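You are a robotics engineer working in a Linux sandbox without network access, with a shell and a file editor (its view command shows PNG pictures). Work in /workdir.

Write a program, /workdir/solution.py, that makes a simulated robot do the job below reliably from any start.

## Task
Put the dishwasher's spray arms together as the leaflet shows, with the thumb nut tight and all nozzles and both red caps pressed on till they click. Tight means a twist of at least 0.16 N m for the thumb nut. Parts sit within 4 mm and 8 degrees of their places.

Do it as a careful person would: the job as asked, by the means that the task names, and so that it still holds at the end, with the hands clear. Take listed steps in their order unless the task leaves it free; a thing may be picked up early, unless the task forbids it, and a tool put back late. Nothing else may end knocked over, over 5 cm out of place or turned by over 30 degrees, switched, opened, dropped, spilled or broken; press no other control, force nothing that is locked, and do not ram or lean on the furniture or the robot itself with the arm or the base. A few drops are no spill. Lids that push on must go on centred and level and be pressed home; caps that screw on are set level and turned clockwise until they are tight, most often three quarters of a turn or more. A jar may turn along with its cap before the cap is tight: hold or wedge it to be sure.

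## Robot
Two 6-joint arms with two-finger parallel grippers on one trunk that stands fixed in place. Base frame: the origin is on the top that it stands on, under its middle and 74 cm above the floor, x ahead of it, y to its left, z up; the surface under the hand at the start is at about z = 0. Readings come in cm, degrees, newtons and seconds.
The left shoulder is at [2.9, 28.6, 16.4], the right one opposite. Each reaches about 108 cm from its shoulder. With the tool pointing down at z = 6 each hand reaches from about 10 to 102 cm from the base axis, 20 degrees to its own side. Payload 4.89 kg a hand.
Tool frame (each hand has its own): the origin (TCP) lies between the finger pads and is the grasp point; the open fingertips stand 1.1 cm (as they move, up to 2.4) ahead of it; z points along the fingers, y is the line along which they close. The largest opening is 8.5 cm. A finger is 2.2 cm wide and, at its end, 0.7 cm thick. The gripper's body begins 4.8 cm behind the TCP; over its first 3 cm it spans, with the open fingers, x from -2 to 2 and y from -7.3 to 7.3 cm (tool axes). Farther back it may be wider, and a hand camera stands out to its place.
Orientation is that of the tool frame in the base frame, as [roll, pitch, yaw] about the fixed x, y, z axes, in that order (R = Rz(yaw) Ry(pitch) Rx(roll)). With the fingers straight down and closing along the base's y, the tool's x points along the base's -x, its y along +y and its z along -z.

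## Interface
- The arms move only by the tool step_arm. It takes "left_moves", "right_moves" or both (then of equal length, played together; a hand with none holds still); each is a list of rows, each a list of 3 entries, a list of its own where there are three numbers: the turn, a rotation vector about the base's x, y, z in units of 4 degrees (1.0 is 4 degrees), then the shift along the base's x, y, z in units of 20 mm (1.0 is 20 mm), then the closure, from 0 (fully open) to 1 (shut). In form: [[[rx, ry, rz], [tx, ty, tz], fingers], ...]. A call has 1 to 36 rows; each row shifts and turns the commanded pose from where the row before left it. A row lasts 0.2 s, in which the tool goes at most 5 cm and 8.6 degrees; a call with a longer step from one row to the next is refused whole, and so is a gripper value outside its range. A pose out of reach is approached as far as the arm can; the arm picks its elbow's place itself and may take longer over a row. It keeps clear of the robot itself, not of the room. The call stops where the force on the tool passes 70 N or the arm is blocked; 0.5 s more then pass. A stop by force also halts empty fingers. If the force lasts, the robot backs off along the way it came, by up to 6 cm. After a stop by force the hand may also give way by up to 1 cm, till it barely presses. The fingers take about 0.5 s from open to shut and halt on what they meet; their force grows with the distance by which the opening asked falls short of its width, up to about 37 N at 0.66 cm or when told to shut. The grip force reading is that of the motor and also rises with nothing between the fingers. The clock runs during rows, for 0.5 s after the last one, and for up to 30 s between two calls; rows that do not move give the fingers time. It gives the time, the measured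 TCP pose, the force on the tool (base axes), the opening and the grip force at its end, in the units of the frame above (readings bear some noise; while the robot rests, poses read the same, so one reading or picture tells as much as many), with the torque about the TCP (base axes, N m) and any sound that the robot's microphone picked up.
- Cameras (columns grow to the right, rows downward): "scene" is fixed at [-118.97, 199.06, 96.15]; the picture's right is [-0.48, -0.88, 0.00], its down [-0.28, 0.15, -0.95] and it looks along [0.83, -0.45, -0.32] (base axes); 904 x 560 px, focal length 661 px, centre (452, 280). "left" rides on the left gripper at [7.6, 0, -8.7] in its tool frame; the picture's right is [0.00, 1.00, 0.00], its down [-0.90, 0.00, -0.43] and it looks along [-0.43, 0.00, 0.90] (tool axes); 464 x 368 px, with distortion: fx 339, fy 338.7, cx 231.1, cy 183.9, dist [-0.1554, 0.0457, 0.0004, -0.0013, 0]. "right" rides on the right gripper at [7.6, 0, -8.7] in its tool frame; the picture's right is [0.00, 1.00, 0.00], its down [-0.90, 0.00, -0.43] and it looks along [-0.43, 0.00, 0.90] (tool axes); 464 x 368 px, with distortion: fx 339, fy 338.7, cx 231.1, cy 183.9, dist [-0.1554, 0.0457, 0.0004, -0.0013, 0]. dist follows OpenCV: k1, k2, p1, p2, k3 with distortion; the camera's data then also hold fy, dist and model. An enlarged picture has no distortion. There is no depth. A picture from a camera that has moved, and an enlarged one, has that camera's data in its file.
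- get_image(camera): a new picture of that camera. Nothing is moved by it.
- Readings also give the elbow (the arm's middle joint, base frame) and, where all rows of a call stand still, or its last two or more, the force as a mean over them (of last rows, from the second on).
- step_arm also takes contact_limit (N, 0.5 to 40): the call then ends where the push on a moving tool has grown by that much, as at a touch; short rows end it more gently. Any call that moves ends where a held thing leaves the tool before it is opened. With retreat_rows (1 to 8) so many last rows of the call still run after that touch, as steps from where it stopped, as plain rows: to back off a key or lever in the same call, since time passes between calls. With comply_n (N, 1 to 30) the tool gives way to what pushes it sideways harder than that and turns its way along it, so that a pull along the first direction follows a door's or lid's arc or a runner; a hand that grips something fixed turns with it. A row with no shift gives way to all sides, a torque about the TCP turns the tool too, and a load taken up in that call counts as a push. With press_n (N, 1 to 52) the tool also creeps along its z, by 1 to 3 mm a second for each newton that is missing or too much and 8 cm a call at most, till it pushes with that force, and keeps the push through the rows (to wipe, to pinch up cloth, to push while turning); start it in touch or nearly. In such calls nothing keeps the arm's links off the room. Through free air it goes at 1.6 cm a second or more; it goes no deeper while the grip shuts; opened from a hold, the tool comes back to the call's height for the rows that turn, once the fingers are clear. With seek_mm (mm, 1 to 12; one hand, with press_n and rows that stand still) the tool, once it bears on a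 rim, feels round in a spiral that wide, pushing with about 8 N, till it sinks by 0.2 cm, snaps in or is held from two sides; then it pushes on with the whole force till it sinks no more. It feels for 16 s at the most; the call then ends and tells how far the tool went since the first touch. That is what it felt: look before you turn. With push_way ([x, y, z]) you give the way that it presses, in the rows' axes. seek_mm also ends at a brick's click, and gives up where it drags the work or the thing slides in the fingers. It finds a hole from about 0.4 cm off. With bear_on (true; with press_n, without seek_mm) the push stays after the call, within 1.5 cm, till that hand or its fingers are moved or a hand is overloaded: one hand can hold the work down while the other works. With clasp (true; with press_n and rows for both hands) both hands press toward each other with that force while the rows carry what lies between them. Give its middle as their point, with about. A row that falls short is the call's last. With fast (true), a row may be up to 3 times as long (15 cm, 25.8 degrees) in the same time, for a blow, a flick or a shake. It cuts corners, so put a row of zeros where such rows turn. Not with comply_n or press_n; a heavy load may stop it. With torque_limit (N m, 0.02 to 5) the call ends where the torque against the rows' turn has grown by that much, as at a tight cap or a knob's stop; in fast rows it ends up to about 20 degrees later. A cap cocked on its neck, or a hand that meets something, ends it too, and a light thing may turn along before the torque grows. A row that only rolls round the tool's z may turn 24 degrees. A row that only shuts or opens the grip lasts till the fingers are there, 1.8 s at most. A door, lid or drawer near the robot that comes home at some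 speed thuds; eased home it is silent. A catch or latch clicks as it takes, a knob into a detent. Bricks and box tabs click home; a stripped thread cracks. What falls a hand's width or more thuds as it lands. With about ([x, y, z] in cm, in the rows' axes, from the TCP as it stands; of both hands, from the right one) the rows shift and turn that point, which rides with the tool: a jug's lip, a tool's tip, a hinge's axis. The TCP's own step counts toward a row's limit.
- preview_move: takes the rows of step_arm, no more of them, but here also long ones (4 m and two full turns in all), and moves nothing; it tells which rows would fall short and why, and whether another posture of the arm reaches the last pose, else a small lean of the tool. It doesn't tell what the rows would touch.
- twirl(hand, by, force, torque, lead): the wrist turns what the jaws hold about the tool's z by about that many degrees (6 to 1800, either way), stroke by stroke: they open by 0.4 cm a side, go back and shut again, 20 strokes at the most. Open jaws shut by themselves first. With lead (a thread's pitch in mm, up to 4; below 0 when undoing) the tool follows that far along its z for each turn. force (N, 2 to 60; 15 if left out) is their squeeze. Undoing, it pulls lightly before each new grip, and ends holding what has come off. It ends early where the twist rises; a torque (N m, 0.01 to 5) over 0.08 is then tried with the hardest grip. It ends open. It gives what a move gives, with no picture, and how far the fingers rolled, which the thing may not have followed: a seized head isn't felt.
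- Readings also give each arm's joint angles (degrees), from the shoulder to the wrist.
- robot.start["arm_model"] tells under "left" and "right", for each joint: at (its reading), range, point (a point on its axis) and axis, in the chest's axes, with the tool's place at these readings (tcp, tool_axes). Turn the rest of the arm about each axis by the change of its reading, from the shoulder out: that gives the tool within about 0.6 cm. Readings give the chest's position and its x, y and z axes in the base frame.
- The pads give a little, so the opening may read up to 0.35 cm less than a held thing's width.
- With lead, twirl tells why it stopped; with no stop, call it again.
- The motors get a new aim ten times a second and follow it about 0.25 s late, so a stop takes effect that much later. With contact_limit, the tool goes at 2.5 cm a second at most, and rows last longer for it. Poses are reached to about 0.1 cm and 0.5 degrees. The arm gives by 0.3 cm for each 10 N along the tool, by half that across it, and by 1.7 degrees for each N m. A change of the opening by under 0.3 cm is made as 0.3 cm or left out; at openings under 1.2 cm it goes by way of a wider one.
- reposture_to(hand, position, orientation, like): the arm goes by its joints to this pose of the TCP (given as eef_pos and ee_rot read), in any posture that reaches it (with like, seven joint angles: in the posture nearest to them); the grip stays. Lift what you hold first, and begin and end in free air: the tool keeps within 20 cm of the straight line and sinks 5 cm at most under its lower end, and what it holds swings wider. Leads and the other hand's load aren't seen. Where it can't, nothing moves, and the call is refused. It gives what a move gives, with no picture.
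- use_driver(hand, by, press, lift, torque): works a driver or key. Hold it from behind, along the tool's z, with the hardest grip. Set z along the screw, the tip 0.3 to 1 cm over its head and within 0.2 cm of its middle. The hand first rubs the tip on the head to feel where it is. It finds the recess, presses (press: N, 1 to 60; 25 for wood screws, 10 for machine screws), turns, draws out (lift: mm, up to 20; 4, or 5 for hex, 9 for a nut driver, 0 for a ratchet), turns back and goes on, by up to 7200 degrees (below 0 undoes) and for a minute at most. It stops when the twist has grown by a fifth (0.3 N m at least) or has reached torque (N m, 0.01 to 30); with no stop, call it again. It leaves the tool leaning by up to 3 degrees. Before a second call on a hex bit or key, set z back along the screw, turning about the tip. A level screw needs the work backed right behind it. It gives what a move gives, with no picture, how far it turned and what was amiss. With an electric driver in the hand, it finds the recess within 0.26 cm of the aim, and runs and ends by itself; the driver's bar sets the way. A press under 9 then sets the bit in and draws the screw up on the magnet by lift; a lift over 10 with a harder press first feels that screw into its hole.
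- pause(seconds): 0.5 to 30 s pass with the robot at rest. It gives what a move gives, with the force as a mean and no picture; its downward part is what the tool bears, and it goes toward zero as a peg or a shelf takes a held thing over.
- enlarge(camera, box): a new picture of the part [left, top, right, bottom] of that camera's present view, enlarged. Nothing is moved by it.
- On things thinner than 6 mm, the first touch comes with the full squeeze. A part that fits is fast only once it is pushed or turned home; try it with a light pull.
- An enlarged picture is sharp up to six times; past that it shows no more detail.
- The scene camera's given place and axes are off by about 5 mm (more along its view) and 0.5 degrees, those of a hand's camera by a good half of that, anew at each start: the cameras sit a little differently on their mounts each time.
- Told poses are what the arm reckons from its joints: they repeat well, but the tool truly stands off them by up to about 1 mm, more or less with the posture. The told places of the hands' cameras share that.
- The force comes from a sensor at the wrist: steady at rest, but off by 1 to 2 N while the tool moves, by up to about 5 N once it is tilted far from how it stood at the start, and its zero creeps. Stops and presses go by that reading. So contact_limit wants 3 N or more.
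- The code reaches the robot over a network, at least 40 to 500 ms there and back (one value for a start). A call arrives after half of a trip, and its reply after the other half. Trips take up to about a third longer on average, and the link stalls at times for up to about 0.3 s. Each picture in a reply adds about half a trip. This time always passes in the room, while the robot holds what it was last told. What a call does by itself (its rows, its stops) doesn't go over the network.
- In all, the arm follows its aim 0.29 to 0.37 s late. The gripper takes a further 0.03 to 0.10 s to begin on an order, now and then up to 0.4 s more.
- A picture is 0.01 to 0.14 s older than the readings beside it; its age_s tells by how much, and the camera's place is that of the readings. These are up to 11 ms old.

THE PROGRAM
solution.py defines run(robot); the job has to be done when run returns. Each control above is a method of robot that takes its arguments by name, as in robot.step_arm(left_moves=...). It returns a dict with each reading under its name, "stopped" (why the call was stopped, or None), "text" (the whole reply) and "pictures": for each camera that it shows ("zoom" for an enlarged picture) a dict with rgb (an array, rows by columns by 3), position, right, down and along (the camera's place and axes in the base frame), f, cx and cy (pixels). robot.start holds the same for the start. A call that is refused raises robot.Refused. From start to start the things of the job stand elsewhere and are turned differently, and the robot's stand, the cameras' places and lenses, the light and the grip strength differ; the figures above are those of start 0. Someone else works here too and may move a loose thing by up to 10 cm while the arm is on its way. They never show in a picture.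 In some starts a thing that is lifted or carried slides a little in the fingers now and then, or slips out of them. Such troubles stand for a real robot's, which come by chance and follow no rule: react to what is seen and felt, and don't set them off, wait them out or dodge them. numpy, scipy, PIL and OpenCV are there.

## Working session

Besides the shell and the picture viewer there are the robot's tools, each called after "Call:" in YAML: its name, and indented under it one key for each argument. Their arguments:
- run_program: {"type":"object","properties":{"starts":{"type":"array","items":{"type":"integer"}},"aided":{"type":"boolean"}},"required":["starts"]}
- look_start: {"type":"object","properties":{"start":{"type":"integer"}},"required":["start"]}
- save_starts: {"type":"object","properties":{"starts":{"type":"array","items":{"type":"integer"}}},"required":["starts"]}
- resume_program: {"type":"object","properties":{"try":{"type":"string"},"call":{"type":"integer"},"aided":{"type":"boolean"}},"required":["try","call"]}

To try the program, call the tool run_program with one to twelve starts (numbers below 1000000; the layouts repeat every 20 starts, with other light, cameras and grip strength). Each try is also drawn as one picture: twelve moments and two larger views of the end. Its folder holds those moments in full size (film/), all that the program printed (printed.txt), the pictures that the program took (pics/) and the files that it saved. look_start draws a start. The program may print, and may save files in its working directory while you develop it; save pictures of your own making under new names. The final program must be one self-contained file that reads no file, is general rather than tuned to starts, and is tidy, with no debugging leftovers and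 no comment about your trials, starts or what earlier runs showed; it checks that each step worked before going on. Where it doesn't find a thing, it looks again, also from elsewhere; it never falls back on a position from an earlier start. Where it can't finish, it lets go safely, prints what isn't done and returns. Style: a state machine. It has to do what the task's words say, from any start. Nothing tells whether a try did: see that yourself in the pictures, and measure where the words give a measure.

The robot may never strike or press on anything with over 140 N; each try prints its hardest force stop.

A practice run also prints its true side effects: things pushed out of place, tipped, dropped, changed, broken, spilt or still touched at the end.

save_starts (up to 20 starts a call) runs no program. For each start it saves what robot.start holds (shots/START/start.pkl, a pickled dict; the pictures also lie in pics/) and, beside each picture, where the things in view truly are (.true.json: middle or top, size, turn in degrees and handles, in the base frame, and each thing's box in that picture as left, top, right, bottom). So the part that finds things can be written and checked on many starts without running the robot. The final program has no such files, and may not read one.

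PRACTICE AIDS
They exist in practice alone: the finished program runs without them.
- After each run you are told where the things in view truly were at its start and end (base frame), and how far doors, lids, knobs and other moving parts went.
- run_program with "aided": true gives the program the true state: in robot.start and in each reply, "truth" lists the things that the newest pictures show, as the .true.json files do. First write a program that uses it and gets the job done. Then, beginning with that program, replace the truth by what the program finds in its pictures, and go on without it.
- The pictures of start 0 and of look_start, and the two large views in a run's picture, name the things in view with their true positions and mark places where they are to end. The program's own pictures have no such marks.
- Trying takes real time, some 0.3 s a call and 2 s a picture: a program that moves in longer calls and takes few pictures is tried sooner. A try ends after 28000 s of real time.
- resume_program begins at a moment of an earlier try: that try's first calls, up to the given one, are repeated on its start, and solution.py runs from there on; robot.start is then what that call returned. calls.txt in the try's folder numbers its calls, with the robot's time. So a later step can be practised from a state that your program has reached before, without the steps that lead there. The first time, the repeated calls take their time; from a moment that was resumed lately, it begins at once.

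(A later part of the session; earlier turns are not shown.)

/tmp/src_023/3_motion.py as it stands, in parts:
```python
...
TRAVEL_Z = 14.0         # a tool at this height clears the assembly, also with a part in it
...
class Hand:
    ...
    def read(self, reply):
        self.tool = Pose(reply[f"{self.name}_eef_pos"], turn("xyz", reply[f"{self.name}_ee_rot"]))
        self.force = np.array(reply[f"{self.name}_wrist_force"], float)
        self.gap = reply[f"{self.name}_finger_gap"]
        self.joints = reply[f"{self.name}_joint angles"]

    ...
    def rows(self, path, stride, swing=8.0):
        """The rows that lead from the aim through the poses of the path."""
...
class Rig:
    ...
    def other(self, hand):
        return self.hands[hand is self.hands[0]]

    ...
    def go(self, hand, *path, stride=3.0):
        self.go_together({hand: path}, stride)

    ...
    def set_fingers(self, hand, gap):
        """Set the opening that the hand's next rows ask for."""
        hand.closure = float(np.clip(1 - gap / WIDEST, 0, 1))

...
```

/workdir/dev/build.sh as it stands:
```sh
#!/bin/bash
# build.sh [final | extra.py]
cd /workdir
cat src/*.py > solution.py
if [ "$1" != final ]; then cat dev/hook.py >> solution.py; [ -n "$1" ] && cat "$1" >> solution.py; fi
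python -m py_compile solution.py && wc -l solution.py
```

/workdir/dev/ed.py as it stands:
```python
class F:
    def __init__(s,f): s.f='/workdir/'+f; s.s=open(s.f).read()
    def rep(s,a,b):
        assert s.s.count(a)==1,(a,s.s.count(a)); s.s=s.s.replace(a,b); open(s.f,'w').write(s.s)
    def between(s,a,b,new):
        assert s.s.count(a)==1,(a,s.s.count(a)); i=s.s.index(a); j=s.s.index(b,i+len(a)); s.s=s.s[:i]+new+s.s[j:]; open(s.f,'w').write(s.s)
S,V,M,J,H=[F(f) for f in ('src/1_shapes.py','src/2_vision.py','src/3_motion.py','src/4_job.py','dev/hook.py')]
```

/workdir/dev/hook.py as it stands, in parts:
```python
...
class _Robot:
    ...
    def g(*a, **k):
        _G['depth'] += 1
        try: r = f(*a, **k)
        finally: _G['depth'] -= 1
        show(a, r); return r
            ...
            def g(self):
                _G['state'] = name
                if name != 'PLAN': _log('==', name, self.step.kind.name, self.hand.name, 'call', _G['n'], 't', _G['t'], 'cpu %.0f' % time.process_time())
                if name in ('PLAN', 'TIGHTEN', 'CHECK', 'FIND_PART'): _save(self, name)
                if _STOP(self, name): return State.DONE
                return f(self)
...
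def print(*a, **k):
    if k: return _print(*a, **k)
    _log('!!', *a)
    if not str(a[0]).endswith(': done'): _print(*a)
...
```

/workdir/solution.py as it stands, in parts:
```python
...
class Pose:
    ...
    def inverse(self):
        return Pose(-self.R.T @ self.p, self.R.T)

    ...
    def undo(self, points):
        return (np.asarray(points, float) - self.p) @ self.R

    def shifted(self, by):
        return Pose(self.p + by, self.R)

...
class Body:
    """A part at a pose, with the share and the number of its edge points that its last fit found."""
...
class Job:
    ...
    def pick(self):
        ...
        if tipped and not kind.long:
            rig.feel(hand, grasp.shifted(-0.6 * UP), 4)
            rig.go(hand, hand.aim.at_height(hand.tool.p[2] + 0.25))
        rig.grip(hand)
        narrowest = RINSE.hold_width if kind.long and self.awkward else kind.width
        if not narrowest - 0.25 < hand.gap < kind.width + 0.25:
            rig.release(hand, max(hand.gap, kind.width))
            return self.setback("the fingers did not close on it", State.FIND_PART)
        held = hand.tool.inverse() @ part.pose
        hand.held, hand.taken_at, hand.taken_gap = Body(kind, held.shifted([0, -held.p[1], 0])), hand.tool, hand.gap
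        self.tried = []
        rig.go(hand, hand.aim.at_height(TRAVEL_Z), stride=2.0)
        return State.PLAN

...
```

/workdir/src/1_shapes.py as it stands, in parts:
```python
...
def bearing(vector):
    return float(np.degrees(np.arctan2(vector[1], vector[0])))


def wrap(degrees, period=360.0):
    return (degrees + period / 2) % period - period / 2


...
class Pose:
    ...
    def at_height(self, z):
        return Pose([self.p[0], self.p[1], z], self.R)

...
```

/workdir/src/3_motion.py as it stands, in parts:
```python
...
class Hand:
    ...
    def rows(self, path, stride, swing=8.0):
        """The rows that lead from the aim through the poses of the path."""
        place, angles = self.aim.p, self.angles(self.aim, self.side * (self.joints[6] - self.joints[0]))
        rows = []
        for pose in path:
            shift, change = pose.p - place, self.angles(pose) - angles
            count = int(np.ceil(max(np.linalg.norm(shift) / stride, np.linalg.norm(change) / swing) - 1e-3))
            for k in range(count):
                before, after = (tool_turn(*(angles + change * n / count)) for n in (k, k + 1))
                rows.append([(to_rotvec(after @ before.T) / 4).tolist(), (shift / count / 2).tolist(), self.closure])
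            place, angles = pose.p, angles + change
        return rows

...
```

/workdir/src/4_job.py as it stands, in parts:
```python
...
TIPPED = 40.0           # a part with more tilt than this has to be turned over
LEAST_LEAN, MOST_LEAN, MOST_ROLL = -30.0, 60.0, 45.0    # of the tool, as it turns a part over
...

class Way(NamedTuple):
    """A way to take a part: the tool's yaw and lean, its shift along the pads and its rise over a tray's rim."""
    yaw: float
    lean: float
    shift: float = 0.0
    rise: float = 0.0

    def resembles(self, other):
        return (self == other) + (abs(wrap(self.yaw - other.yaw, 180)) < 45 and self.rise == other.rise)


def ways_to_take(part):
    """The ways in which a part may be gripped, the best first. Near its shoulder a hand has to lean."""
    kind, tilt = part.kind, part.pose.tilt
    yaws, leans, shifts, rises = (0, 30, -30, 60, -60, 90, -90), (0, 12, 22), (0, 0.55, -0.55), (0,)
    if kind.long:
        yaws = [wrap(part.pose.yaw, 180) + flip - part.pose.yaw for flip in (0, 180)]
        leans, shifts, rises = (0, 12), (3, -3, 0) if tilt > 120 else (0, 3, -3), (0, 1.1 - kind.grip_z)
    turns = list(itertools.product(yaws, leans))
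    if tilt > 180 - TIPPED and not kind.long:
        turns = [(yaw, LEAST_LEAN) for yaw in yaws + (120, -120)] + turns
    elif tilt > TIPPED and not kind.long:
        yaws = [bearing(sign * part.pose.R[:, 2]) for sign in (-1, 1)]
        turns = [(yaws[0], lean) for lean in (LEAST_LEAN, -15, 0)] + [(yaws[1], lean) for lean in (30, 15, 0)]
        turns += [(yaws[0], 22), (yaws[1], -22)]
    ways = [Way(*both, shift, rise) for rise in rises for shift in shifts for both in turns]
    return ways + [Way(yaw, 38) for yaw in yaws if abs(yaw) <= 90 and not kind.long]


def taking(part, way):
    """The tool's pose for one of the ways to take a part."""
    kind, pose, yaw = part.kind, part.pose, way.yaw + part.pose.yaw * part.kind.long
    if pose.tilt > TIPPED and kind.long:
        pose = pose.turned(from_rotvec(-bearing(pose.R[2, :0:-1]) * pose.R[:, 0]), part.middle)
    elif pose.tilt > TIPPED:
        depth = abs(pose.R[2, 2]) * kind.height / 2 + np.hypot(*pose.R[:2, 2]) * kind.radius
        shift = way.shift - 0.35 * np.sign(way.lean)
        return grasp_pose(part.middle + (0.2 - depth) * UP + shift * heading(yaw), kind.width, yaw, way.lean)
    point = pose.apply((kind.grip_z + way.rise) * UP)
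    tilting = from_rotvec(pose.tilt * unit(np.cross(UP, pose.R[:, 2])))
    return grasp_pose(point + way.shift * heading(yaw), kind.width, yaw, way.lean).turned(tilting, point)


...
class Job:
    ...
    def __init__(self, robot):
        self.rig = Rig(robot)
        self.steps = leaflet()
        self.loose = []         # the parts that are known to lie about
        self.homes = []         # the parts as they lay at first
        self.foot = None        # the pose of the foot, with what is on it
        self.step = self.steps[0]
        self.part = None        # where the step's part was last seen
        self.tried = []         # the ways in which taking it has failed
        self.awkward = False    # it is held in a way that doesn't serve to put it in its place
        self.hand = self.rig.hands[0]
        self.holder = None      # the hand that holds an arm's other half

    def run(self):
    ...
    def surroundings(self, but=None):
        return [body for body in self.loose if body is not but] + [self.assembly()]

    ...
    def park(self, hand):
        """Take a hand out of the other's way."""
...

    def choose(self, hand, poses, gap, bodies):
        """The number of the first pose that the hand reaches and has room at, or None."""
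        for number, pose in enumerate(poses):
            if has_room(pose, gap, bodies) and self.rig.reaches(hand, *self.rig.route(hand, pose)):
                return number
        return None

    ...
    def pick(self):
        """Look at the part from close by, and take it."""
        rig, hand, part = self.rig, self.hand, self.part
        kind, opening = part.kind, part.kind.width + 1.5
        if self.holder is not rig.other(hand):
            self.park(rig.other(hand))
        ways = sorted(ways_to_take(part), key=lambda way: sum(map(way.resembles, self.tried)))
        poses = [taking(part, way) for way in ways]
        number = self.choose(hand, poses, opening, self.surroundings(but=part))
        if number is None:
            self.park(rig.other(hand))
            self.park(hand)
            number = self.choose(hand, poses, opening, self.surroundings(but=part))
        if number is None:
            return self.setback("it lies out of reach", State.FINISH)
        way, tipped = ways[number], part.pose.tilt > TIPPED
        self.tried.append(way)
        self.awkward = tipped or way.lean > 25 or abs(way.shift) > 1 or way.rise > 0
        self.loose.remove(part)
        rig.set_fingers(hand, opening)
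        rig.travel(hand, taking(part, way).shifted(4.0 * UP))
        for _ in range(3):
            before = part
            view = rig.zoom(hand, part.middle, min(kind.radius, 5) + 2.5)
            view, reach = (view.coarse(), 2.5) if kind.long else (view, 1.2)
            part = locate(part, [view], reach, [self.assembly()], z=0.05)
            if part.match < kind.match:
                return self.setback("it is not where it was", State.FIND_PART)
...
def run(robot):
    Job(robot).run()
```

```bash
cd /workdir; python - <<'P'
import glob,re,collections
picks=collections.Counter(); rows=[]
for f in sorted(glob.glob('runs/0*/log.txt')):
    L=open(f).read().split('\n'); run=f.split('/')[1]
    for i,l in enumerate(L):
        m=re.match(r'== PICK (.*?) (left|right)',l)
        if m: picks[(run[:3] in('024','025'),m[1])]+=1; kind=m[1]
        if 'left the tool' in l and not any('DROP' in x for x in L[max(0,i-3):i+1]):
            st=[x for x in L[:i] if x.startswith('==')][-1].split()
            rows.append((run,kind,st[1],re.search(r'stopped in row (\d+)',l)[1],re.findall(r'\[ *[-\d.]+ +[-\d.]+ +([-\d.]+) *\]',l)[0],re.findall(r' g([\d.]+)',L[i-1])))
print(picks)
for r in rows: print(*r)
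P
grep -h "held \[" runs/023*/log.txt | sed 's/.*held \[[0-9]*\] //' | python -c "
import sys,re,collections
d=collections.defaultdict(list)
for l in sys.stdin:
    k=l.split('[')[0]; z=float(re.search(r'moved \[(.*?)\]',l)[1].split()[2]); d[k].append(round(z,2))
for k,v in d.items(): print(k,len(v),sorted(v)[-6:])
"
```

```text
filter screen  12 [0.01, 0.01, 0.01, 0.02, 0.02, 0.04]
bearing ring  12 [-0.03, -0.01, -0.0, -0.0, 0.03, 0.05]
wash arm  12 [-0.01, -0.01, 0.02, 0.02, 0.04, 0.05]
rinse arm  11 [-0.01, -0.0, 0.01, 0.01, 0.14, 0.27]
thumb nut  11 [-0.02, 0.01, 0.03, 0.03, 0.1, 0.37]
red cap  22 [0.03, 0.03, 0.05, 0.06, 0.06, 0.07]
nozzle  66 [0.06, 0.07, 0.11, 0.13, 0.14, 0.17]Traceback (most recent call last):
  File "<stdin>", line 9, in <module>
IndexError: list index out of range
```

```bash
cd /workdir; cat > /tmp/slips.py <<'P'
import glob,re,collections,sys
picks=collections.Counter(); rows=[]
for f in sorted(glob.glob(sys.argv[1])):
    L=open(f).read().split('\n'); run=f.split('/')[1]
    for i,l in enumerate(L):
        m=re.match(r'== PICK (.*?) (left|right)',l)
        if m: picks[(run[:3] in('024','025'),m[1])]+=1; kind=m[1]
        if 'left the tool' in l and not any('DROP' in x for x in L[max(0,i-3):i+1]):
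            st=[x for x in L[:i] if x.startswith('==')]
            if st: rows.append((run,kind,st[-1].split()[1],re.findall(r'stopped in row (\d+)',l),re.findall(r'\[ *[-\d.]+ +[-\d.]+ +([-\d.]+) *\]',l)[0],re.findall(r' g([\d.]+)',L[i-1])))
print(picks)
for r in rows: print(*r)
P
python /tmp/slips.py 'runs/0*/log.txt'
```

```text
Counter({(False, 'nozzle'): 317, (False, 'red cap'): 127, (False, 'thumb nut'): 125, (False, 'rinse arm'): 103, (False, 'wash arm'): 77, (True, 'rinse arm'): 77, (False, 'filter screen'): 59, (False, 'bearing ring'): 54, (True, 'wash arm'): 49})
015_start40 filter screen PICK ['7'] 14.02 ['4.07']
016_start45 filter screen PICK ['7'] 14. ['4.19']
018_start62 wash arm THREAD_ON ['15'] 8.18 ['3.84']
019_start100 bearing ring THREAD_ON ['15'] 14.17 []
019_start103 rinse arm PICK ['6'] 12.14 ['3.20']
019_start125 wash arm PICK ['6'] 13.46 ['3.85']
020_start140 thumb nut PICK ['3'] 8.13 ['2.88']
020_start145 rinse arm PICK ['5'] 11.2 ['3.19']
023_start16 rinse arm PICK ['6'] 13.39 ['3.19']
024_start181 nozzle FIND_FOOT ['5'] 13.99 ['3.92']
024_start183 nozzle FIND_FOOT ['5'] 14.07 ['1.80']
024_start183 nozzle FIND_FOOT ['5'] 13.97 ['1.80']
024_start185 nozzle FIND_FOOT ['4'] 13.92 ['3.21']
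024_start185 nozzle FIND_FOOT ['4'] 13.98 ['1.59']
024_start185 nozzle FIND_FOOT ['4'] 13.96 ['3.89']
024_start196 nozzle FIND_FOOT ['16'] 9.46 ['3.20']
025_start2 rinse arm PICK ['3'] 7.4 ['1.39']
025_start2 rinse arm PICK ['3'] 7.42 ['1.36']
025_start2 rinse arm PICK ['3'] 7.43 ['1.36']
025_start2 rinse arm PICK ['3'] 7.33 ['1.39']
025_start2 rinse arm PICK ['3'] 7.42 ['1.39']
025_start2 rinse arm PICK ['3'] 7.3 ['1.36']
025_start2 rinse arm PICK ['3'] 7.37 ['1.36']
025_start3 rinse arm PICK ['7'] 15.7 []
025_start4 wash arm PICK ['5'] 11.54 ['3.84']
025_start4 wash arm PICK ['6'] 14.04 ['1.81']
025_start5 rinse arm PICK ['5'] 11.3 ['3.19']
025_start6 rinse arm PICK ['6'] 14.09 ['1.59']
025_start6 rinse arm PICK ['5'] 11.26 ['3.21']
025_start7 rinse arm PICK ['7'] 14.01 ['3.21']
025_start8 rinse arm PICK ['3'] 9.36 ['1.52']
025_start9 rinse arm PICK ['3'] 8.58 ['1.36']
```

```bash
cd /workdir; cat > /tmp/e3.py <<'E'
exec(open('/workdir/dev/ed.py').read())
M.rep("""            count = int(np.ceil(max(np.linalg.norm(shift) / stride, np.linalg.norm(change) / swing) - 1e-3))
""","""            sweep = np.hypot(abs(change[0]) + abs(change[2]), change[1])
            count = int(np.ceil(max(np.linalg.norm(shift) / stride, sweep / swing) - 1e-3))
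""")
J.between("class Way(NamedTuple):","def taking(",'''class Way(NamedTuple):
    """A way to take a part: the tool's yaw and lean, its shift along the pads and its rise over a tray's rim."""
    yaw: float
    lean: float
    shift: float = 0.0
    rise: float = 0.0

    def resembles(self, other):
        return (self == other) + (abs(wrap(self.yaw - other.yaw, 180)) < 45 and self.rise == other.rise)

    @property
    def beside_hub(self):
        return abs(self.shift) > 1

    def opening(self, kind):
        return (kind.hold_width if self.beside_hub else kind.width) + 1.5


def ways_to_take(part):
    """The ways in which a part may be gripped, the best first. Near its shoulder a hand has to lean."""
    kind, tilt = part.kind, part.pose.tilt
    if kind.long:
        yaws = [wrap(part.pose.yaw, 180) + flip - part.pose.yaw for flip in (0, 180)]
        grips = [(shift, 0) for shift in ((3, -3, 0) if tilt > 120 else (0, 3, -3))] + [(0, 1.1 - kind.grip_z)]
        return [Way(yaw, lean, *grip) for grip in grips for yaw in yaws for lean in (0, 12)]
    yaws = (0, 30, -30, 60, -60, 90, -90)
    turns = list(itertools.product(yaws, (0, 12, 22)))
    if tilt > 180 - TIPPED:
        turns = [(yaw, LEAST_LEAN) for yaw in yaws + (120, -120)] + turns
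    elif tilt > TIPPED:
        yaws = [bearing(sign * part.pose.R[:, 2]) for sign in (-1, 1)]
        turns = [(yaws[0], lean) for lean in (LEAST_LEAN, -15, 0)] + [(yaws[1], lean) for lean in (30, 15, 0)]
        turns += [(yaws[0], 22), (yaws[1], -22)]
    ways = [Way(*both, shift) for shift in (0, 0.55, -0.55) for both in turns]
    return ways + [Way(yaw, 38) for yaw in yaws if abs(yaw) <= 90]


''')
J.rep("""    def choose(self, hand, poses, gap, bodies):
        \"\"\"The number of the first pose that the hand reaches and has room at, or None.\"\"\"
        for number, pose in enumerate(poses):
""","""    def choose(self, hand, poses, gaps, bodies):
        \"\"\"The number of the first pose that the hand reaches and has room at with its opening, or None.\"\"\"
        for number, (pose, gap) in enumerate(zip(poses, np.broadcast_to(gaps, len(poses)))):
""")
J.rep("""        rig, hand, part = self.rig, self.hand, self.part
        kind, opening = part.kind, part.kind.width + 1.5
""","""        rig, hand, part, kind = self.rig, self.hand, self.part, self.part.kind
""")
J.rep("""        poses = [taking(part, way) for way in ways]
        number = self.choose(hand, poses, opening, self.surroundings(but=part))
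""","""        poses, openings = [taking(part, way) for way in ways], [way.opening(kind) for way in ways]
        number = self.choose(hand, poses, openings, self.surroundings(but=part))
""")
J.rep("""            number = self.choose(hand, poses, opening, self.surroundings(but=part))
        if number is None:
            return""","""            number = self.choose(hand, poses, openings, self.surroundings(but=part))
        if number is None:
            return""")
J.rep("or abs(way.shift) > 1 or","or way.beside_hub or")
J.rep("rig.set_fingers(hand, opening)","rig.set_fingers(hand, openings[number])")
J.rep("""        self.tried = []
        rig.go(hand, hand.aim.at_height(TRAVEL_Z), stride=2.0)""","""        if not self.awkward:
            self.tried = []
        rig.go(hand, hand.aim.at_height(TRAVEL_Z), stride=2.0)""")
J.rep("""        self.park(rig.other(hand))
        x, y, z = hand""","""        self.tried = []
        self.park(rig.other(hand))
        x, y, z = hand""")
E
python /tmp/e3.py; dev/build.sh; awk 'length>120' src/*.py; cat dev/res.sh
```

```text
1848 solution.py
#!/bin/bash
# res.sh run call [stop-expression]   builds a solution.py that resumes the job saved at that call
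cd /workdir
python -c "
import base64,sys
print('_RESUME = %r' % base64.b64encode(open('runs/$1/job%04d.pkl'%$2,'rb').read()))
print('def _STOP(job, name): return ${3:-False}')" > /tmp/res.py
dev/build.sh /tmp/res.py
```

```bash
cd /workdir; cat > /tmp/e4.py <<'E'
exec(open('/workdir/dev/ed.py').read())
J.rep("""        held = hand.tool.inverse() @ part.pose
        hand.held, hand.taken_at, hand.taken_gap = Body(kind, held.shifted([0, -held.p[1], 0])), hand.tool, hand.gap
""","""        centred = part.pose.shifted(-hand.tool.undo(part.middle)[1] * hand.tool.R[:, 1])
        hand.held, hand.taken_at, hand.taken_gap = Body(kind, hand.tool.inverse() @ centred), hand.tool, hand.gap
""")
E
python /tmp/e4.py; dev/build.sh; awk 'length>120' src/*.py; python -m pyflakes solution.py 2>&1 | head -3; rm -rf /tmp/src_026; cp -r src /tmp/src_026
```

```text
1848 solution.py
python3.13: No module named pyflakes
```

Call:
run_program:
  starts: [200,201,202,203,204,205,206,207,208,209,210,216]

```text
start 200: the program ran to its end; ended at 812 s after 482 calls; force stops 0; side effects: none; picture: runs/026_start200/film.png
truly, at the start (base frame, cm): spindle foot middle [27.0, 2.9, 4.6], turned -150.0 degrees; filter screen middle [44.1, 40.4, 1.1], turned -89.0 degrees; bearing ring middle [33.1, 42.6, 0.9], turned -89.0 degrees; wash arm middle [37.4, 28.2, 1.7], turned 1.0 degrees; rinse arm middle [37.5, -26.5, 1.7], turned -90.0 degrees; thumb nut middle [47.5, -38.0, 1.2], turned 0.0 degrees; flushing cap middle [26.1, 43.0, 1.1], turned 1.0 degrees; flushing cap middle [26.2, 36.0, 1.1], turned 1.0 degrees; wash arm leaflet middle [64.5, 0.0, 13.3], turned -90.0 degrees; left wash arm tray middle [37.2, 35.7, 0.7], turned -89.0 degrees; right wash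 arm tray middle [37.5, -34.5, 0.7], turned -90.0 degrees
truly, at the end (base frame, cm): spindle foot middle [27.0, 2.7, 4.6], turned -152.0 degrees; filter screen middle [27.0, 2.7, 1.9], turned -91.0 degrees; bearing ring middle [27.0, 2.8, 3.5], turned -99.0 degrees; wash arm middle [27.0, 2.7, 5.3], turned 180.0 degrees; rinse arm middle [27.0, 2.8, 7.1], turned -178.0 degrees; rinse nozzle middle [27.3, -6.0, 8.4], turned -42.0 degrees; rinse nozzle middle [27.5, -9.8, 8.4], turned -43.0 degrees; flushing cap middle [14.8, 2.8, 6.5], turned 135.0 degrees; flushing cap middle [39.2, 2.7, 6.5], turned -44.0 degrees; left wash arm tray middle [37.2, 35.7, 0.7], turned -89.0 degrees; right wash arm tray middle [37.5, -34.5, 0.7], turned -90.0 degrees; red staff t-shirt middle [18.8, -63.7, 4.4], its own corners (two of the hem, then the upper outer ends) [[17.9, -54.3, 0.5], [20.7, -64.7, 0.2], [5.8, -55.6, 1.2], [24.7, -56.7, 0.1]], the middle of its top edge [15.5, -74.8, 0.5], 12% lying open
thumb nut: it did not go down the spindle
The spray arms are together.

start 201: the program ran to its end; ended at 966 s after 481 calls; force stops 0; side effects: none; picture: runs/026_start201/film.png
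truly, at the start (base frame, cm): spindle foot middle [35.6, -15.9, 4.6], turned -175.0 degrees; wash arm middle [31.4, 19.2, 1.7], turned -3.0 degrees; rinse arm middle [32.5, -36.5, 1.7], turned -90.0 degrees; wash arm leaflet middle [59.5, -10.0, 13.3], turned -90.0 degrees; red staff t-shirt middle [13.8, -73.7, 4.4], its own corners (two of the hem, then the upper outer ends) [[12.9, -64.3, 0.5], [15.7, -74.7, 0.2], [0.8, -65.6, 1.2], [19.7, -66.7, 0.1]], the middle of its top edge [10.5, -84.8, 0.5], 12% lying open
truly, at the end (base frame, cm): spindle foot middle [35.6, -15.8, 4.6], turned -173.0 degrees; filter screen middle [35.6, -15.8, 1.9], turned -151.0 degrees; bearing ring middle [35.6, -15.9, 3.5], turned -95.0 degrees; wash arm middle [35.5, -15.8, 5.3], turned -174.0 degrees; rinse arm middle [35.5, -15.8, 7.1], turned -177.0 degrees; rinse nozzle middle [36.2, -28.4, 8.4], turned -42.0 degrees; rinse nozzle middle [36.0, -24.6, 8.4], turned -42.0 degrees; flushing cap middle [47.6, -14.6, 6.5], turned -42.0 degrees; flushing cap middle [23.4, -17.1, 6.5], turned 138.0 degrees; right wash arm tray middle [32.5, -44.5, 0.7], turned -90.0 degrees; left wash arm tray middle [31.7, 26.7, 0.7], turned -93.0 degrees; wash arm leaflet middle [59.5, -10.0, 13.3], turned -90.0 degrees; red staff t-shirt middle [13.8, -73.7, 4.4], its own corners (two of the hem, then the upper outer ends) [[12.9, -64.3, 0.5], [15.7, -74.7, 0.2], [0.8, -65.6, 1.2], [19.7, -66.7, 0.1]], the middle of its top edge [10.5, -84.8, 0.5], 12% lying open
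filter screen: it is not where it was
The spray arms are together.

start 202: the program ran to its end; ended at 1032 s after 497 calls; force stops 0; side effects: none; picture: runs/026_start202/film.png
truly, at the start (base frame, cm): spindle foot middle [27.5, -15.4, 4.6], turned 162.0 degrees; filter screen middle [44.3, 35.4, 1.1], turned -91.0 degrees; wash arm middle [37.0, 23.5, 1.7], turned -1.0 degrees; rinse arm middle [37.5, -31.5, 1.7], turned -90.0 degrees; thumb nut middle [47.5, -43.0, 1.2], turned 0.0 degrees; rinse nozzle middle [33.2, -39.0, 1.3], turned 0.0 degrees; rinse nozzle middle [33.2, -46.5, 1.3], turned 0.0 degrees; rinse nozzle middle [39.4, -39.0, 1.3], turned 0.0 degrees; rinse nozzle middle [39.4, -46.5, 1.3], turned 0.0 degrees; wash arm leaflet middle [64.5, -5.0, 13.3], turned -90.0 degrees; right wash arm tray middle [37.5, -39.5, 0.7], turned -90.0 degrees
truly, at the end (base frame, cm): spindle foot middle [27.5, -15.5, 4.6], turned 157.0 degrees; filter screen middle [27.5, -15.6, 1.9], turned -156.0 degrees; bearing ring middle [27.5, -15.5, 3.5], turned -102.0 degrees; wash arm middle [27.4, -15.5, 5.3], turned 180.0 degrees; rinse arm middle [27.4, -15.5, 7.1], turned -178.0 degrees; rinse nozzle middle [27.8, -28.1, 8.4], turned -42.0 degrees; rinse nozzle middle [27.7, -24.3, 8.5], turned -42.0 degrees; flushing cap middle [39.6, -15.5, 6.5], turned -47.0 degrees; flushing cap middle [15.2, -15.5, 6.5], turned 111.0 degrees; right wash arm tray middle [37.5, -39.5, 0.7], turned -90.0 degrees; left wash arm tray middle [37.2, 31.0, 0.7], turned -91.0 degrees; red staff t-shirt middle [18.8, -68.7, 4.4], its own corners (two of the hem, then the upper outer ends) [[17.9, -59.3, 0.5], [20.7, -69.7, 0.2], [5.8, -60.6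, 1.2], [24.7, -61.7, 0.1]], the middle of its top edge [15.5, -79.8, 0.5], 12% lying open
filter screen: it is not where it was
nozzle: it needed another push
The spray arms are together.

start 203: the program ran to its end; ended at 953 s after 467 calls; force stops 0; side effects: none; picture: runs/026_start203/film.png
truly, at the start (base frame, cm): spindle foot middle [21.5, -3.4, 4.6], turned -20.0 degrees; filter screen middle [40.7, 32.4, 1.1], turned -92.0 degrees; bearing ring middle [29.8, 35.3, 0.9], turned -92.0 degrees; wash arm middle [33.3, 20.7, 1.7], turned -2.0 degrees; rinse arm middle [32.5, -36.5, 1.7], turned -90.0 degrees; thumb nut middle [42.5, -48.0, 1.2], turned 0.0 degrees; flushing cap middle [22.9, 36.1, 1.1], turned -2.0 degrees; flushing cap middle [22.6, 29.1, 1.1], turned -2.0 degrees; wash arm leaflet middle [57.9, -8.6, 13.3], turned -92.0 degrees; red staff t-shirt middle [13.8, -73.7, 4.4], its own corners (two of the hem, then the upper outer ends) [[12.9, -64.3, 0.5], [15.7, -74.7, 0.2], [0.8, -65.6, 1.2], [19.7, -66.7, 0.1]], the middle of its top edge [10.5, -84.8, 0.5], 12% lying open; left wash arm tray middle [33.6, 28.2, 0.7], turned -92.0 degrees
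truly, at the end (base frame, cm): spindle foot middle [21.5, -3.5, 4.6], turned -19.0 degrees; filter screen middle [21.5, -3.6, 1.9], turned -90.0 degrees; bearing ring middle [21.5, -3.6, 3.5], turned -95.0 degrees; wash arm middle [21.4, -3.6, 5.3], turned -179.0 degrees; rinse arm middle [21.4, -3.6, 7.1], turned -178.0 degrees; thumb nut middle [21.5, -3.5, 8.3], turned 11.0 degrees; rinse nozzle middle [21.9, -16.2, 8.4], turned -42.0 degrees; rinse nozzle middle [21.7, -12.4, 8.4], turned -42.0 degrees; rinse nozzle middle [21.6, -8.6, 8.4], turned -42.0 degrees; rinse nozzle middle [20.8, 9.0, 8.4], turned 137.0 degrees; rinse nozzle middle [21.0, 5.2, 8.4], turned -87.0 degrees; rinse nozzle middle [21.2, 1.4, 8.4], turned -87.0 degrees; flushing cap middle [33.6, -3.4, 6.5], turned -66.0 degrees; flushing cap middle [9.2, -3.8, 6.5], turned 134.0 degrees; right wash arm tray middle [32.5, -44.5, 0.7], turned -90.0 degrees; left wash arm tray middle [33.6, 28.2, 0.7], turned -92.0 degrees
The spray arms are together.

start 204: the program ran to its end; ended at 957 s after 488 calls; force stops 0; side effects: none; picture: runs/026_start204/film.png
truly, at the start (base frame, cm): filter screen middle [40.3, 40.3, 1.1], turned -93.0 degrees; bearing ring middle [29.4, 43.3, 0.9], turned -93.0 degrees; wash arm middle [32.7, 28.7, 1.7], turned -3.0 degrees; rinse arm middle [32.5, -26.5, 1.7], turned -90.0 degrees; thumb nut middle [42.5, -38.0, 1.2], turned 0.0 degrees; flushing cap middle [22.4, 44.2, 1.1], turned -3.0 degrees; flushing cap middle [22.1, 37.2, 1.1], turned -3.0 degrees; wash arm leaflet middle [59.5, 0.0, 13.3], turned -90.0 degrees; left wash arm tray middle [33.1, 36.1, 0.7], turned -93.0 degrees; right wash arm tray middle [32.5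, -34.5, 0.7], turned -90.0 degrees
truly, at the end (base frame, cm): spindle foot middle [25.1, 8.2, 4.6], turned 120.0 degrees; filter screen middle [25.1, 8.2, 1.9], turned -91.0 degrees; bearing ring middle [25.1, 8.2, 3.5], turned -100.0 degrees; wash arm middle [25.1, 8.2, 5.3], turned 179.0 degrees; rinse arm middle [25.0, 8.1, 7.1], turned -179.0 degrees; rinse nozzle middle [25.2, -0.7, 8.4], turned -103.0 degrees; rinse nozzle middle [25.2, -4.5, 8.4], turned -44.0 degrees; flushing cap middle [37.3, 7.9, 6.5], turned -49.0 degrees; flushing cap middle [12.9, 8.4, 6.5], turned 131.0 degrees; left wash arm tray middle [33.1, 36.1, 0.7], turned -93.0 degrees; right wash arm tray middle [32.5, -34.5, 0.7], turned -90.0 degrees; red staff t-shirt middle [13.8, -63.7, 4.4], its own corners (two of the hem, then the upper outer ends) [[12.9, -54.3, 0.5], [15.7, -64.7, 0.2], [0.8, -55.6, 1.2], [19.7, -56.7, 0.1]], the middle of its top edge [10.5, -74.8, 0.5], 12% lying open
nozzle: it is not where it was
The spray arms are together.

start 205: the program ran to its end; ended at 932 s after 506 calls; force stops 0; side effects: none; picture: runs/026_start205/film.png
truly, at the start (base frame, cm): filter screen middle [47.9, 39.2, 1.1], turned -78.0 degrees; bearing ring middle [36.6, 39.4, 0.9], turned -78.0 degrees; wash arm middle [43.5, 26.0, 1.7], turned 12.0 degrees; rinse arm middle [37.5, -31.5, 1.7], turned -90.0 degrees; thumb nut middle [47.5, -43.0, 1.2], turned 0.0 degrees; rinse nozzle middle [39.4, -39.0, 1.3], turned 0.0 degrees; rinse nozzle middle [39.4, -46.5, 1.3], turned 0.0 degrees; flushing cap middle [29.7, 38.5, 1.1], turned 12.0 degrees; flushing cap middle [31.1, 31.6, 1.1], turned 12.0 degrees; right wash arm tray middle [37.5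, -39.5, 0.7], turned -90.0 degrees; wash arm leaflet middle [64.5, -5.0, 13.3], turned -90.0 degrees; left wash arm tray middle [42.0, 33.3, 0.7], turned -78.0 degrees
truly, at the end (base frame, cm): spindle foot middle [28.0, -4.9, 4.6], turned 93.0 degrees; filter screen middle [28.0, -4.8, 1.9], turned -87.0 degrees; bearing ring middle [28.0, -4.9, 3.5], turned -90.0 degrees; wash arm middle [28.0, -4.9, 5.3], turned -180.0 degrees; rinse arm middle [27.9, -4.8, 7.1], turned -179.0 degrees; rinse nozzle middle [28.0, -13.6, 8.4], turned -44.0 degrees; rinse nozzle middle [28.0, -17.4, 8.4], turned -45.0 degrees; flushing cap middle [15.8, -4.9, 6.5], turned 147.0 degrees; flushing cap middle [40.2, -4.8, 6.5], turned -168.0 degrees; right wash arm tray middle [37.5, -39.5, 0.7], turned -90.0 degrees; left wash arm tray middle [42.0, 33.4, 0.7], turned -78.0 degrees; red staff t-shirt middle [18.8, -68.7, 4.4], its own corners (two of the hem, then the upper outer ends) [[17.9, -59.3, 0.5], [20.7, -69.7, 0.2], [5.8, -60.6, 1.2], [24.7, -61.7, 0.1]], the middle of its top edge [15.5, -79.8, 0.5], 12% lying open
nozzle: it sat askew
nozzle: it needed another push
The spray arms are together.

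start 206: the program ran to its end; ended at 807 s after 492 calls; force stops 0; side effects: none; picture: runs/026_start206/film.png
truly, at the start (base frame, cm): spindle foot middle [29.9, 0.7, 4.6], turned 5.0 degrees; filter screen middle [46.4, 40.4, 1.1], turned -93.0 degrees; bearing ring middle [35.5, 43.4, 0.9], turned -93.0 degrees; wash arm middle [38.7, 28.8, 1.7], turned -3.0 degrees; rinse arm middle [37.5, -26.5, 1.7], turned -90.0 degrees; thumb nut middle [47.5, -38.0, 1.2], turned 0.0 degrees; wash arm leaflet middle [64.5, 0.0, 13.3], turned -90.0 degrees; right wash arm tray middle [37.5, -34.5, 0.7], turned -90.0 degrees; left wash arm tray middle [39.1, 36.2, 0.7], turned -93.0 degrees
truly, at the end (base frame, cm): spindle foot middle [29.9, 0.6, 4.6], turned 5.0 degrees; filter screen middle [29.8, 0.5, 1.9], turned -92.0 degrees; bearing ring middle [29.9, 0.6, 3.5], turned -99.0 degrees; wash arm middle [29.8, 0.6, 5.3], turned 179.0 degrees; rinse arm middle [29.8, 0.5, 7.1], turned -178.0 degrees; rinse nozzle middle [30.2, -12.1, 8.4], turned -42.0 degrees; rinse nozzle middle [30.1, -8.3, 8.4], turned -43.0 degrees; flushing cap middle [42.0, 0.4, 6.5], turned -49.0 degrees; flushing cap middle [17.6, 0.7, 6.5], turned 131.0 degrees; left wash arm tray middle [39.1, 36.2, 0.7], turned -93.0 degrees; right wash arm tray middle [37.5, -34.5, 0.7], turned -90.0 degrees; red staff t-shirt middle [18.8, -63.7, 4.4], its own corners (two of the hem, then the upper outer ends) [[17.9, -54.3, 0.5], [20.7, -64.7, 0.2], [5.8, -55.6, 1.2], [24.7, -56.7, 0.1]], the middle of its top edge [15.5, -74.8, 0.5], 12% lying open
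nozzle: it sat askew
nozzle: it needed another push
The spray arms are together.

start 207: the program ran to its end; ended at 876 s after 519 calls; force stops 0; side effects: none; picture: runs/026_start207/film.png
truly, at the start (base frame, cm): spindle foot middle [36.7, 2.0, 4.6], turned 40.0 degrees; filter screen middle [47.1, 36.4, 1.1], turned -92.0 degrees; wash arm middle [39.6, 24.7, 1.7], turned -2.0 degrees; rinse arm middle [37.5, -31.5, 1.7], turned -90.0 degrees; thumb nut middle [47.5, -43.0, 1.2], turned 0.0 degrees; rinse nozzle middle [39.4, -39.0, 1.3], turned 0.0 degrees; rinse nozzle middle [39.4, -46.5, 1.3], turned 0.0 degrees; wash arm leaflet middle [64.5, -5.0, 13.3], turned -90.0 degrees; left wash arm tray middle [39.9, 32.2, 0.7], turned -92.0 degrees; right wash arm tray middle [37.5, -39.5, 0.7], turned -90.0 degrees
truly, at the end (base frame, cm): spindle foot middle [36.6, 1.9, 4.6], turned 35.0 degrees; filter screen middle [36.6, 1.9, 1.9], turned -96.0 degrees; bearing ring middle [36.7, 1.9, 3.5], turned -103.0 degrees; wash arm middle [36.6, 2.0, 5.3], turned 180.0 degrees; rinse arm middle [36.6, 1.9, 7.1], turned -179.0 degrees; rinse nozzle middle [36.8, -10.6, 8.4], turned -43.0 degrees; rinse nozzle middle [36.8, -6.9, 8.4], turned -43.0 degrees; flushing cap middle [48.8, 1.9, 6.5], turned -48.0 degrees; flushing cap middle [24.4, 2.0, 6.5], turned -2.0 degrees; right wash arm tray middle [37.5, -39.5, 0.7], turned -90.0 degrees; left wash arm tray middle [39.9, 32.2, 0.7], turned -92.0 degrees; red staff t-shirt middle [18.8, -68.7, 4.4], its own corners (two of the hem, then the upper outer ends) [[17.9, -59.3, 0.5], [20.7, -69.7, 0.2], [5.8, -60.6, 1.2], [24.7, -61.7, 0.1]], the middle of its top edge [15.5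, -79.8, 0.5], 12% lying open
wash arm: it is not where it was
wash arm: it had to be laid down and taken afresh
nozzle: it needed another push
The spray arms are together.

start 208: the program ran to its end; ended at 963 s after 488 calls; force stops 0; side effects: none; picture: runs/026_start208/film.png
truly, at the start (base frame, cm): spindle foot middle [26.8, -12.8, 4.6], turned -155.0 degrees; filter screen middle [45.7, 36.0, 1.1], turned -94.0 degrees; bearing ring middle [35.0, 39.3, 0.9], turned -94.0 degrees; wash arm middle [37.9, 24.6, 1.7], turned -4.0 degrees; rinse arm middle [37.5, -31.5, 1.7], turned -90.0 degrees; thumb nut middle [47.5, -43.0, 1.2], turned 0.0 degrees; rinse nozzle middle [33.2, -39.0, 1.3], turned 0.0 degrees; rinse nozzle middle [33.2, -46.5, 1.3], turned 0.0 degrees; rinse nozzle middle [39.4, -39.0, 1.3], turned 0.0 degrees; rinse nozzle middle [39.4, -46.5, 1.3], turned 0.0 degrees; flushing cap middle [28.0, 40.3, 1.1], turned -4.0 degrees; flushing cap middle [27.5, 33.3, 1.1], turned -4.0 degrees; wash arm leaflet middle [64.5, -5.0, 13.3], turned -90.0 degrees; right wash arm tray middle [37.5, -39.5, 0.7], turned -90.0 degrees; left wash arm tray middle [38.4, 32.0, 0.7], turned -94.0 degrees
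truly, at the end (base frame, cm): spindle foot middle [26.9, -12.4, 4.6], turned -155.0 degrees; filter screen middle [27.0, -12.4, 1.9], turned -92.0 degrees; bearing ring middle [26.9, -12.4, 3.5], turned -117.0 degrees; wash arm middle [26.9, -12.5, 5.3], turned -179.0 degrees; rinse arm middle [26.9, -12.4, 7.1], turned -177.0 degrees; rinse nozzle middle [27.5, -24.9, 8.4], turned -42.0 degrees; rinse nozzle middle [27.3, -21.1, 8.4], turned -41.0 degrees; flushing cap middle [39.1, -12.3, 6.5], turned -65.0 degrees; flushing cap middle [14.7, -12.6, 6.5], turned 131.0 degrees; right wash arm tray middle [37.5, -39.5, 0.7], turned -90.0 degrees; left wash arm tray middle [38.4, 32.0, 0.7], turned -94.0 degrees; red staff t-shirt middle [18.8, -68.7, 4.4], its own corners (two of the hem, then the upper outer ends) [[17.9, -59.3, 0.5], [20.7, -69.7, 0.2], [5.8, -60.6, 1.2], [24.7, -61.7, 0.1]], the middle of its top edge [15.5, -79.8, 0.5], 12% lying open
rinse arm: it slipped out of the fingers
The spray arms are together.

start 209: the program ran to its end; ended at 839 s after 496 calls; force stops 0; side effects: none; picture: runs/026_start209/film.png
truly, at the start (base frame, cm): filter screen middle [46.7, 39.0, 1.1], turned -86.0 degrees; wash arm middle [40.6, 26.5, 1.7], turned 4.0 degrees; rinse arm middle [37.5, -31.5, 1.7], turned -90.0 degrees; wash arm leaflet middle [62.9, -3.6, 13.3], turned -89.0 degrees; right wash arm tray middle [37.5, -39.5, 0.7], turned -90.0 degrees; left wash arm tray middle [40.0, 34.0, 0.7], turned -86.0 degrees
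truly, at the end (base frame, cm): spindle foot middle [26.9, 1.9, 4.6], turned 12.0 degrees; filter screen middle [27.0, 1.8, 1.9], turned -87.0 degrees; bearing ring middle [27.0, 1.9, 3.5], turned -96.0 degrees; wash arm middle [26.9, 1.8, 5.3], turned 180.0 degrees; rinse arm middle [26.8, 1.9, 7.1], turned -178.0 degrees; rinse nozzle middle [27.3, -10.7, 8.4], turned -43.0 degrees; rinse nozzle middle [27.2, -6.9, 8.5], turned -43.0 degrees; flushing cap middle [14.7, 1.8, 6.5], turned 140.0 degrees; flushing cap middle [39.1, 1.8, 6.5], turned -41.0 degrees; right wash arm tray middle [37.5, -39.5, 0.7], turned -90.0 degrees; left wash arm tray middle [40.0, 34.0, 0.7], turned -86.0 degrees; red staff t-shirt middle [18.8, -68.7, 4.4], its own corners (two of the hem, then the upper outer ends) [[17.9, -59.3, 0.5], [20.7, -69.7, 0.2], [5.8, -60.6, 1.2], [24.7, -61.7, 0.1]], the middle of its top edge [15.5, -79.8, 0.5], 12% lying open
nozzle: it needed another push
The spray arms are together.

start 210: the program ran to its end; ended at 965 s after 479 calls; force stops 0; side effects: none; picture: runs/026_start210/film.png
truly, at the start (base frame, cm): spindle foot middle [30.0, -2.0, 4.6], turned -31.0 degrees; filter screen middle [49.7, 37.5, 1.1], turned -90.0 degrees; wash arm middle [42.8, 25.4, 1.7], turned 0.0 degrees; rinse arm middle [37.5, -31.5, 1.7], turned -90.0 degrees; thumb nut middle [47.5, -43.0, 1.2], turned 0.0 degrees; rinse nozzle middle [39.4, -39.0, 1.3], turned 0.0 degrees; rinse nozzle middle [39.4, -46.5, 1.3], turned 0.0 degrees; wash arm leaflet middle [64.5, -5.0, 13.3], turned -90.0 degrees; right wash arm tray middle [37.5, -39.5, 0.7], turned -90.0 degrees; left wash arm tray middle [42.7, 32.9, 0.7], turned -90.0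 degrees
truly, at the end (base frame, cm): spindle foot middle [30.1, -2.0, 4.6], turned -33.0 degrees; filter screen middle [30.1, -2.0, 1.9], turned -92.0 degrees; bearing ring middle [30.2, -2.1, 3.5], turned -94.0 degrees; wash arm middle [30.1, -2.0, 5.3], turned 179.0 degrees; rinse arm middle [30.0, -2.1, 7.1], turned -178.0 degrees; rinse nozzle middle [30.4, -14.7, 8.4], turned -43.0 degrees; rinse nozzle middle [30.3, -10.9, 8.4], turned -43.0 degrees; flushing cap middle [17.9, -1.9, 6.5], turned 0.0 degrees; flushing cap middle [42.3, -2.1, 6.5], turned 180.0 degrees; right wash arm tray middle [37.5, -39.5, 0.7], turned -90.0 degrees; left wash arm tray middle [42.7, 32.9, 0.7], turned -90.0 degrees; red staff t-shirt middle [18.8, -68.7, 4.4], its own corners (two of the hem, then the upper outer ends) [[17.9, -59.3, 0.5], [20.7, -69.7, 0.2], [5.8, -60.6, 1.2], [24.7, -61.7, 0.1]], the middle of its top edge [15.5, -79.8, 0.5], 12% lying open
nozzle: it needed another push
The spray arms are together.

start 216: the program ran to its end; ended at 953 s after 527 calls; force stops 0; side effects: none; picture: runs/026_start216/film.png
truly, at the start (base frame, cm): spindle foot middle [28.7, 5.0, 4.6], turned 88.0 degrees; filter screen middle [44.1, 34.1, 1.1], turned -90.0 degrees; bearing ring middle [33.1, 36.7, 0.9], turned -90.0 degrees; wash arm middle [37.0, 22.2, 1.7], turned 0.0 degrees; rinse arm middle [37.5, -31.5, 1.7], turned -90.0 degrees; thumb nut middle [47.5, -43.0, 1.2], turned 0.0 degrees; flushing cap middle [26.1, 37.2, 1.1], turned 0.0 degrees; wash arm leaflet middle [64.5, -5.0, 13.3], turned -90.0 degrees; right wash arm tray middle [37.5, -39.5, 0.7], turned -90.0 degrees; left wash arm tray middle [37.1, 29.7, 0.7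], turned -90.0 degrees
truly, at the end (base frame, cm): spindle foot middle [28.7, 5.0, 4.6], turned 88.0 degrees; filter screen middle [28.7, 4.9, 1.9], turned -90.0 degrees; bearing ring middle [28.7, 5.0, 3.5], turned -99.0 degrees; wash arm middle [28.7, 5.0, 5.3], turned 179.0 degrees; rinse arm middle [28.7, 5.1, 7.1], turned -179.0 degrees; rinse nozzle middle [28.9, -7.5, 8.4], turned -44.0 degrees; rinse nozzle middle [28.8, -3.7, 8.4], turned -43.0 degrees; flushing cap middle [40.9, 4.8, 6.5], turned -46.0 degrees; flushing cap middle [16.5, 5.2, 6.5], turned 134.0 degrees; right wash arm tray middle [37.5, -39.5, 0.7], turned -90.0 degrees; left wash arm tray middle [37.1, 29.7, 0.7], turned -90.0 degrees; red staff t-shirt middle [18.8, -68.7, 4.4], its own corners (two of the hem, then the upper outer ends) [[17.9, -59.3, 0.5], [20.7, -69.7, 0.2], [5.8, -60.6, 1.2], [24.7, -61.7, 0.1]], the middle of its top edge [15.5, -79.8, 0.5], 12% lying open
nozzle: it sat askew
nozzle: it needed another push
nozzle: it needed another push
The spray arms are together.
```

```bash
cd /workdir; for s in 200 201 202 203 204 205 206 207 208 209 210 216; do f=runs/026_start$s/log.txt; echo "$s clicks $(grep -c -E 'heard:.*(snap|click)' $f) done $(grep -c ': done' $f) torque: $(grep -o 'rose to the torque.\{0,40\}' $f | tr '\n' ' ') other: $(grep -o 'heard: [^]]*' $f | grep -v -E 'snap|click' | tr '\n' ' ') maxproud $(grep -o 'proud [-0-9.]*' $f | awk '{print $2}' | sort -g | tail -3 | tr '\n' ' ')"; done; grep -h 'twirl' runs/026_start200/log.txt | cut -c1-420; grep -h -o 'heard: [^]]*' runs/026*/log.txt | sort | uniq -c; ls runs/026_start200/film | head -20
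```

```text
200 clicks 8 done 13 torque: rose to the torque asked for']  other:  maxproud 0.32 0.65 0.99 
201 clicks 8 done 13 torque: rose to the torque asked for']  other:  maxproud 0.03 0.34 0.70 
202 clicks 8 done 13 torque: rose to the torque asked for']  other:  maxproud 0.22 0.33 0.68 
203 clicks 8 done 13 torque: rose to the torque asked for']  other:  maxproud 0.14 0.38 0.74 
204 clicks 8 done 13 torque: rose to the torque asked for']  other:  maxproud 0.09 0.37 0.70 
205 clicks 8 done 13 torque: rose to the torque asked for']  other:  maxproud 0.23 0.49 0.85 
206 clicks 8 done 13 torque: rose to the torque asked for']  other:  maxproud 0.35 0.37 0.73 
207 clicks 8 done 13 torque: rose to the torque asked for']  other:  maxproud 0.20 0.26 0.61 
208 clicks 8 done 13 torque: rose to the torque asked for']  other:  maxproud 0.13 0.35 0.71 
209 clicks 8 done 13 torque: rose to the torque asked for']  other:  maxproud 0.28 0.40 0.75 
210 clicks 8 done 13 torque: rose to the torque asked for']  other:  maxproud 0.30 0.33 0.62 
216 clicks 8 done 13 torque: rose to the torque asked for']  other:  maxproud 0.31 0.40 0.74 
  #127 274.5 twirl r [26.91  2.7  11.  ] [-100.1   -0.4    0.9] F[ 0.3 -0.1 -0.5] g4.40 {'hand': 'right', 'by': 1800, 'force': 20, 'torque': 0.22, 'lead': 1.25} ['fingers rolled: 1000.0', 'strokes: 7']
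  #133 345.1 twirl r [26.9   2.66 10.7 ] [-100.1   -0.2    0.6] F[-0.2 -0.1  0. ] g4.50 {'hand': 'right', 'by': 1800, 'force': 20, 'torque': 0.22, 'lead': 1.25} ['fingers rolled: 1000.0', 'strokes: 7']
  #139 379.3 twirl r [26.93  2.68 10.71] [22.4  0.1  0.1] F[-0.3 -0.3  0. ] g4.43 {'hand': 'right', 'by': 1800, 'force': 20, 'torque': 0.22, 'lead': 1.25} ['fingers rolled: 200.0', 'strokes: 4', 'stopped: the twist at the wrist rose to the torque asked for']
     96 heard: snap'
00_0s.png
01_31s.png
02_61s.png
03_83s.png
04_112s.png
05_140s.png
06_185s.png
07_379s.png
08_474s.png
09_556s.png
10_688s.png
11_812s.png
```

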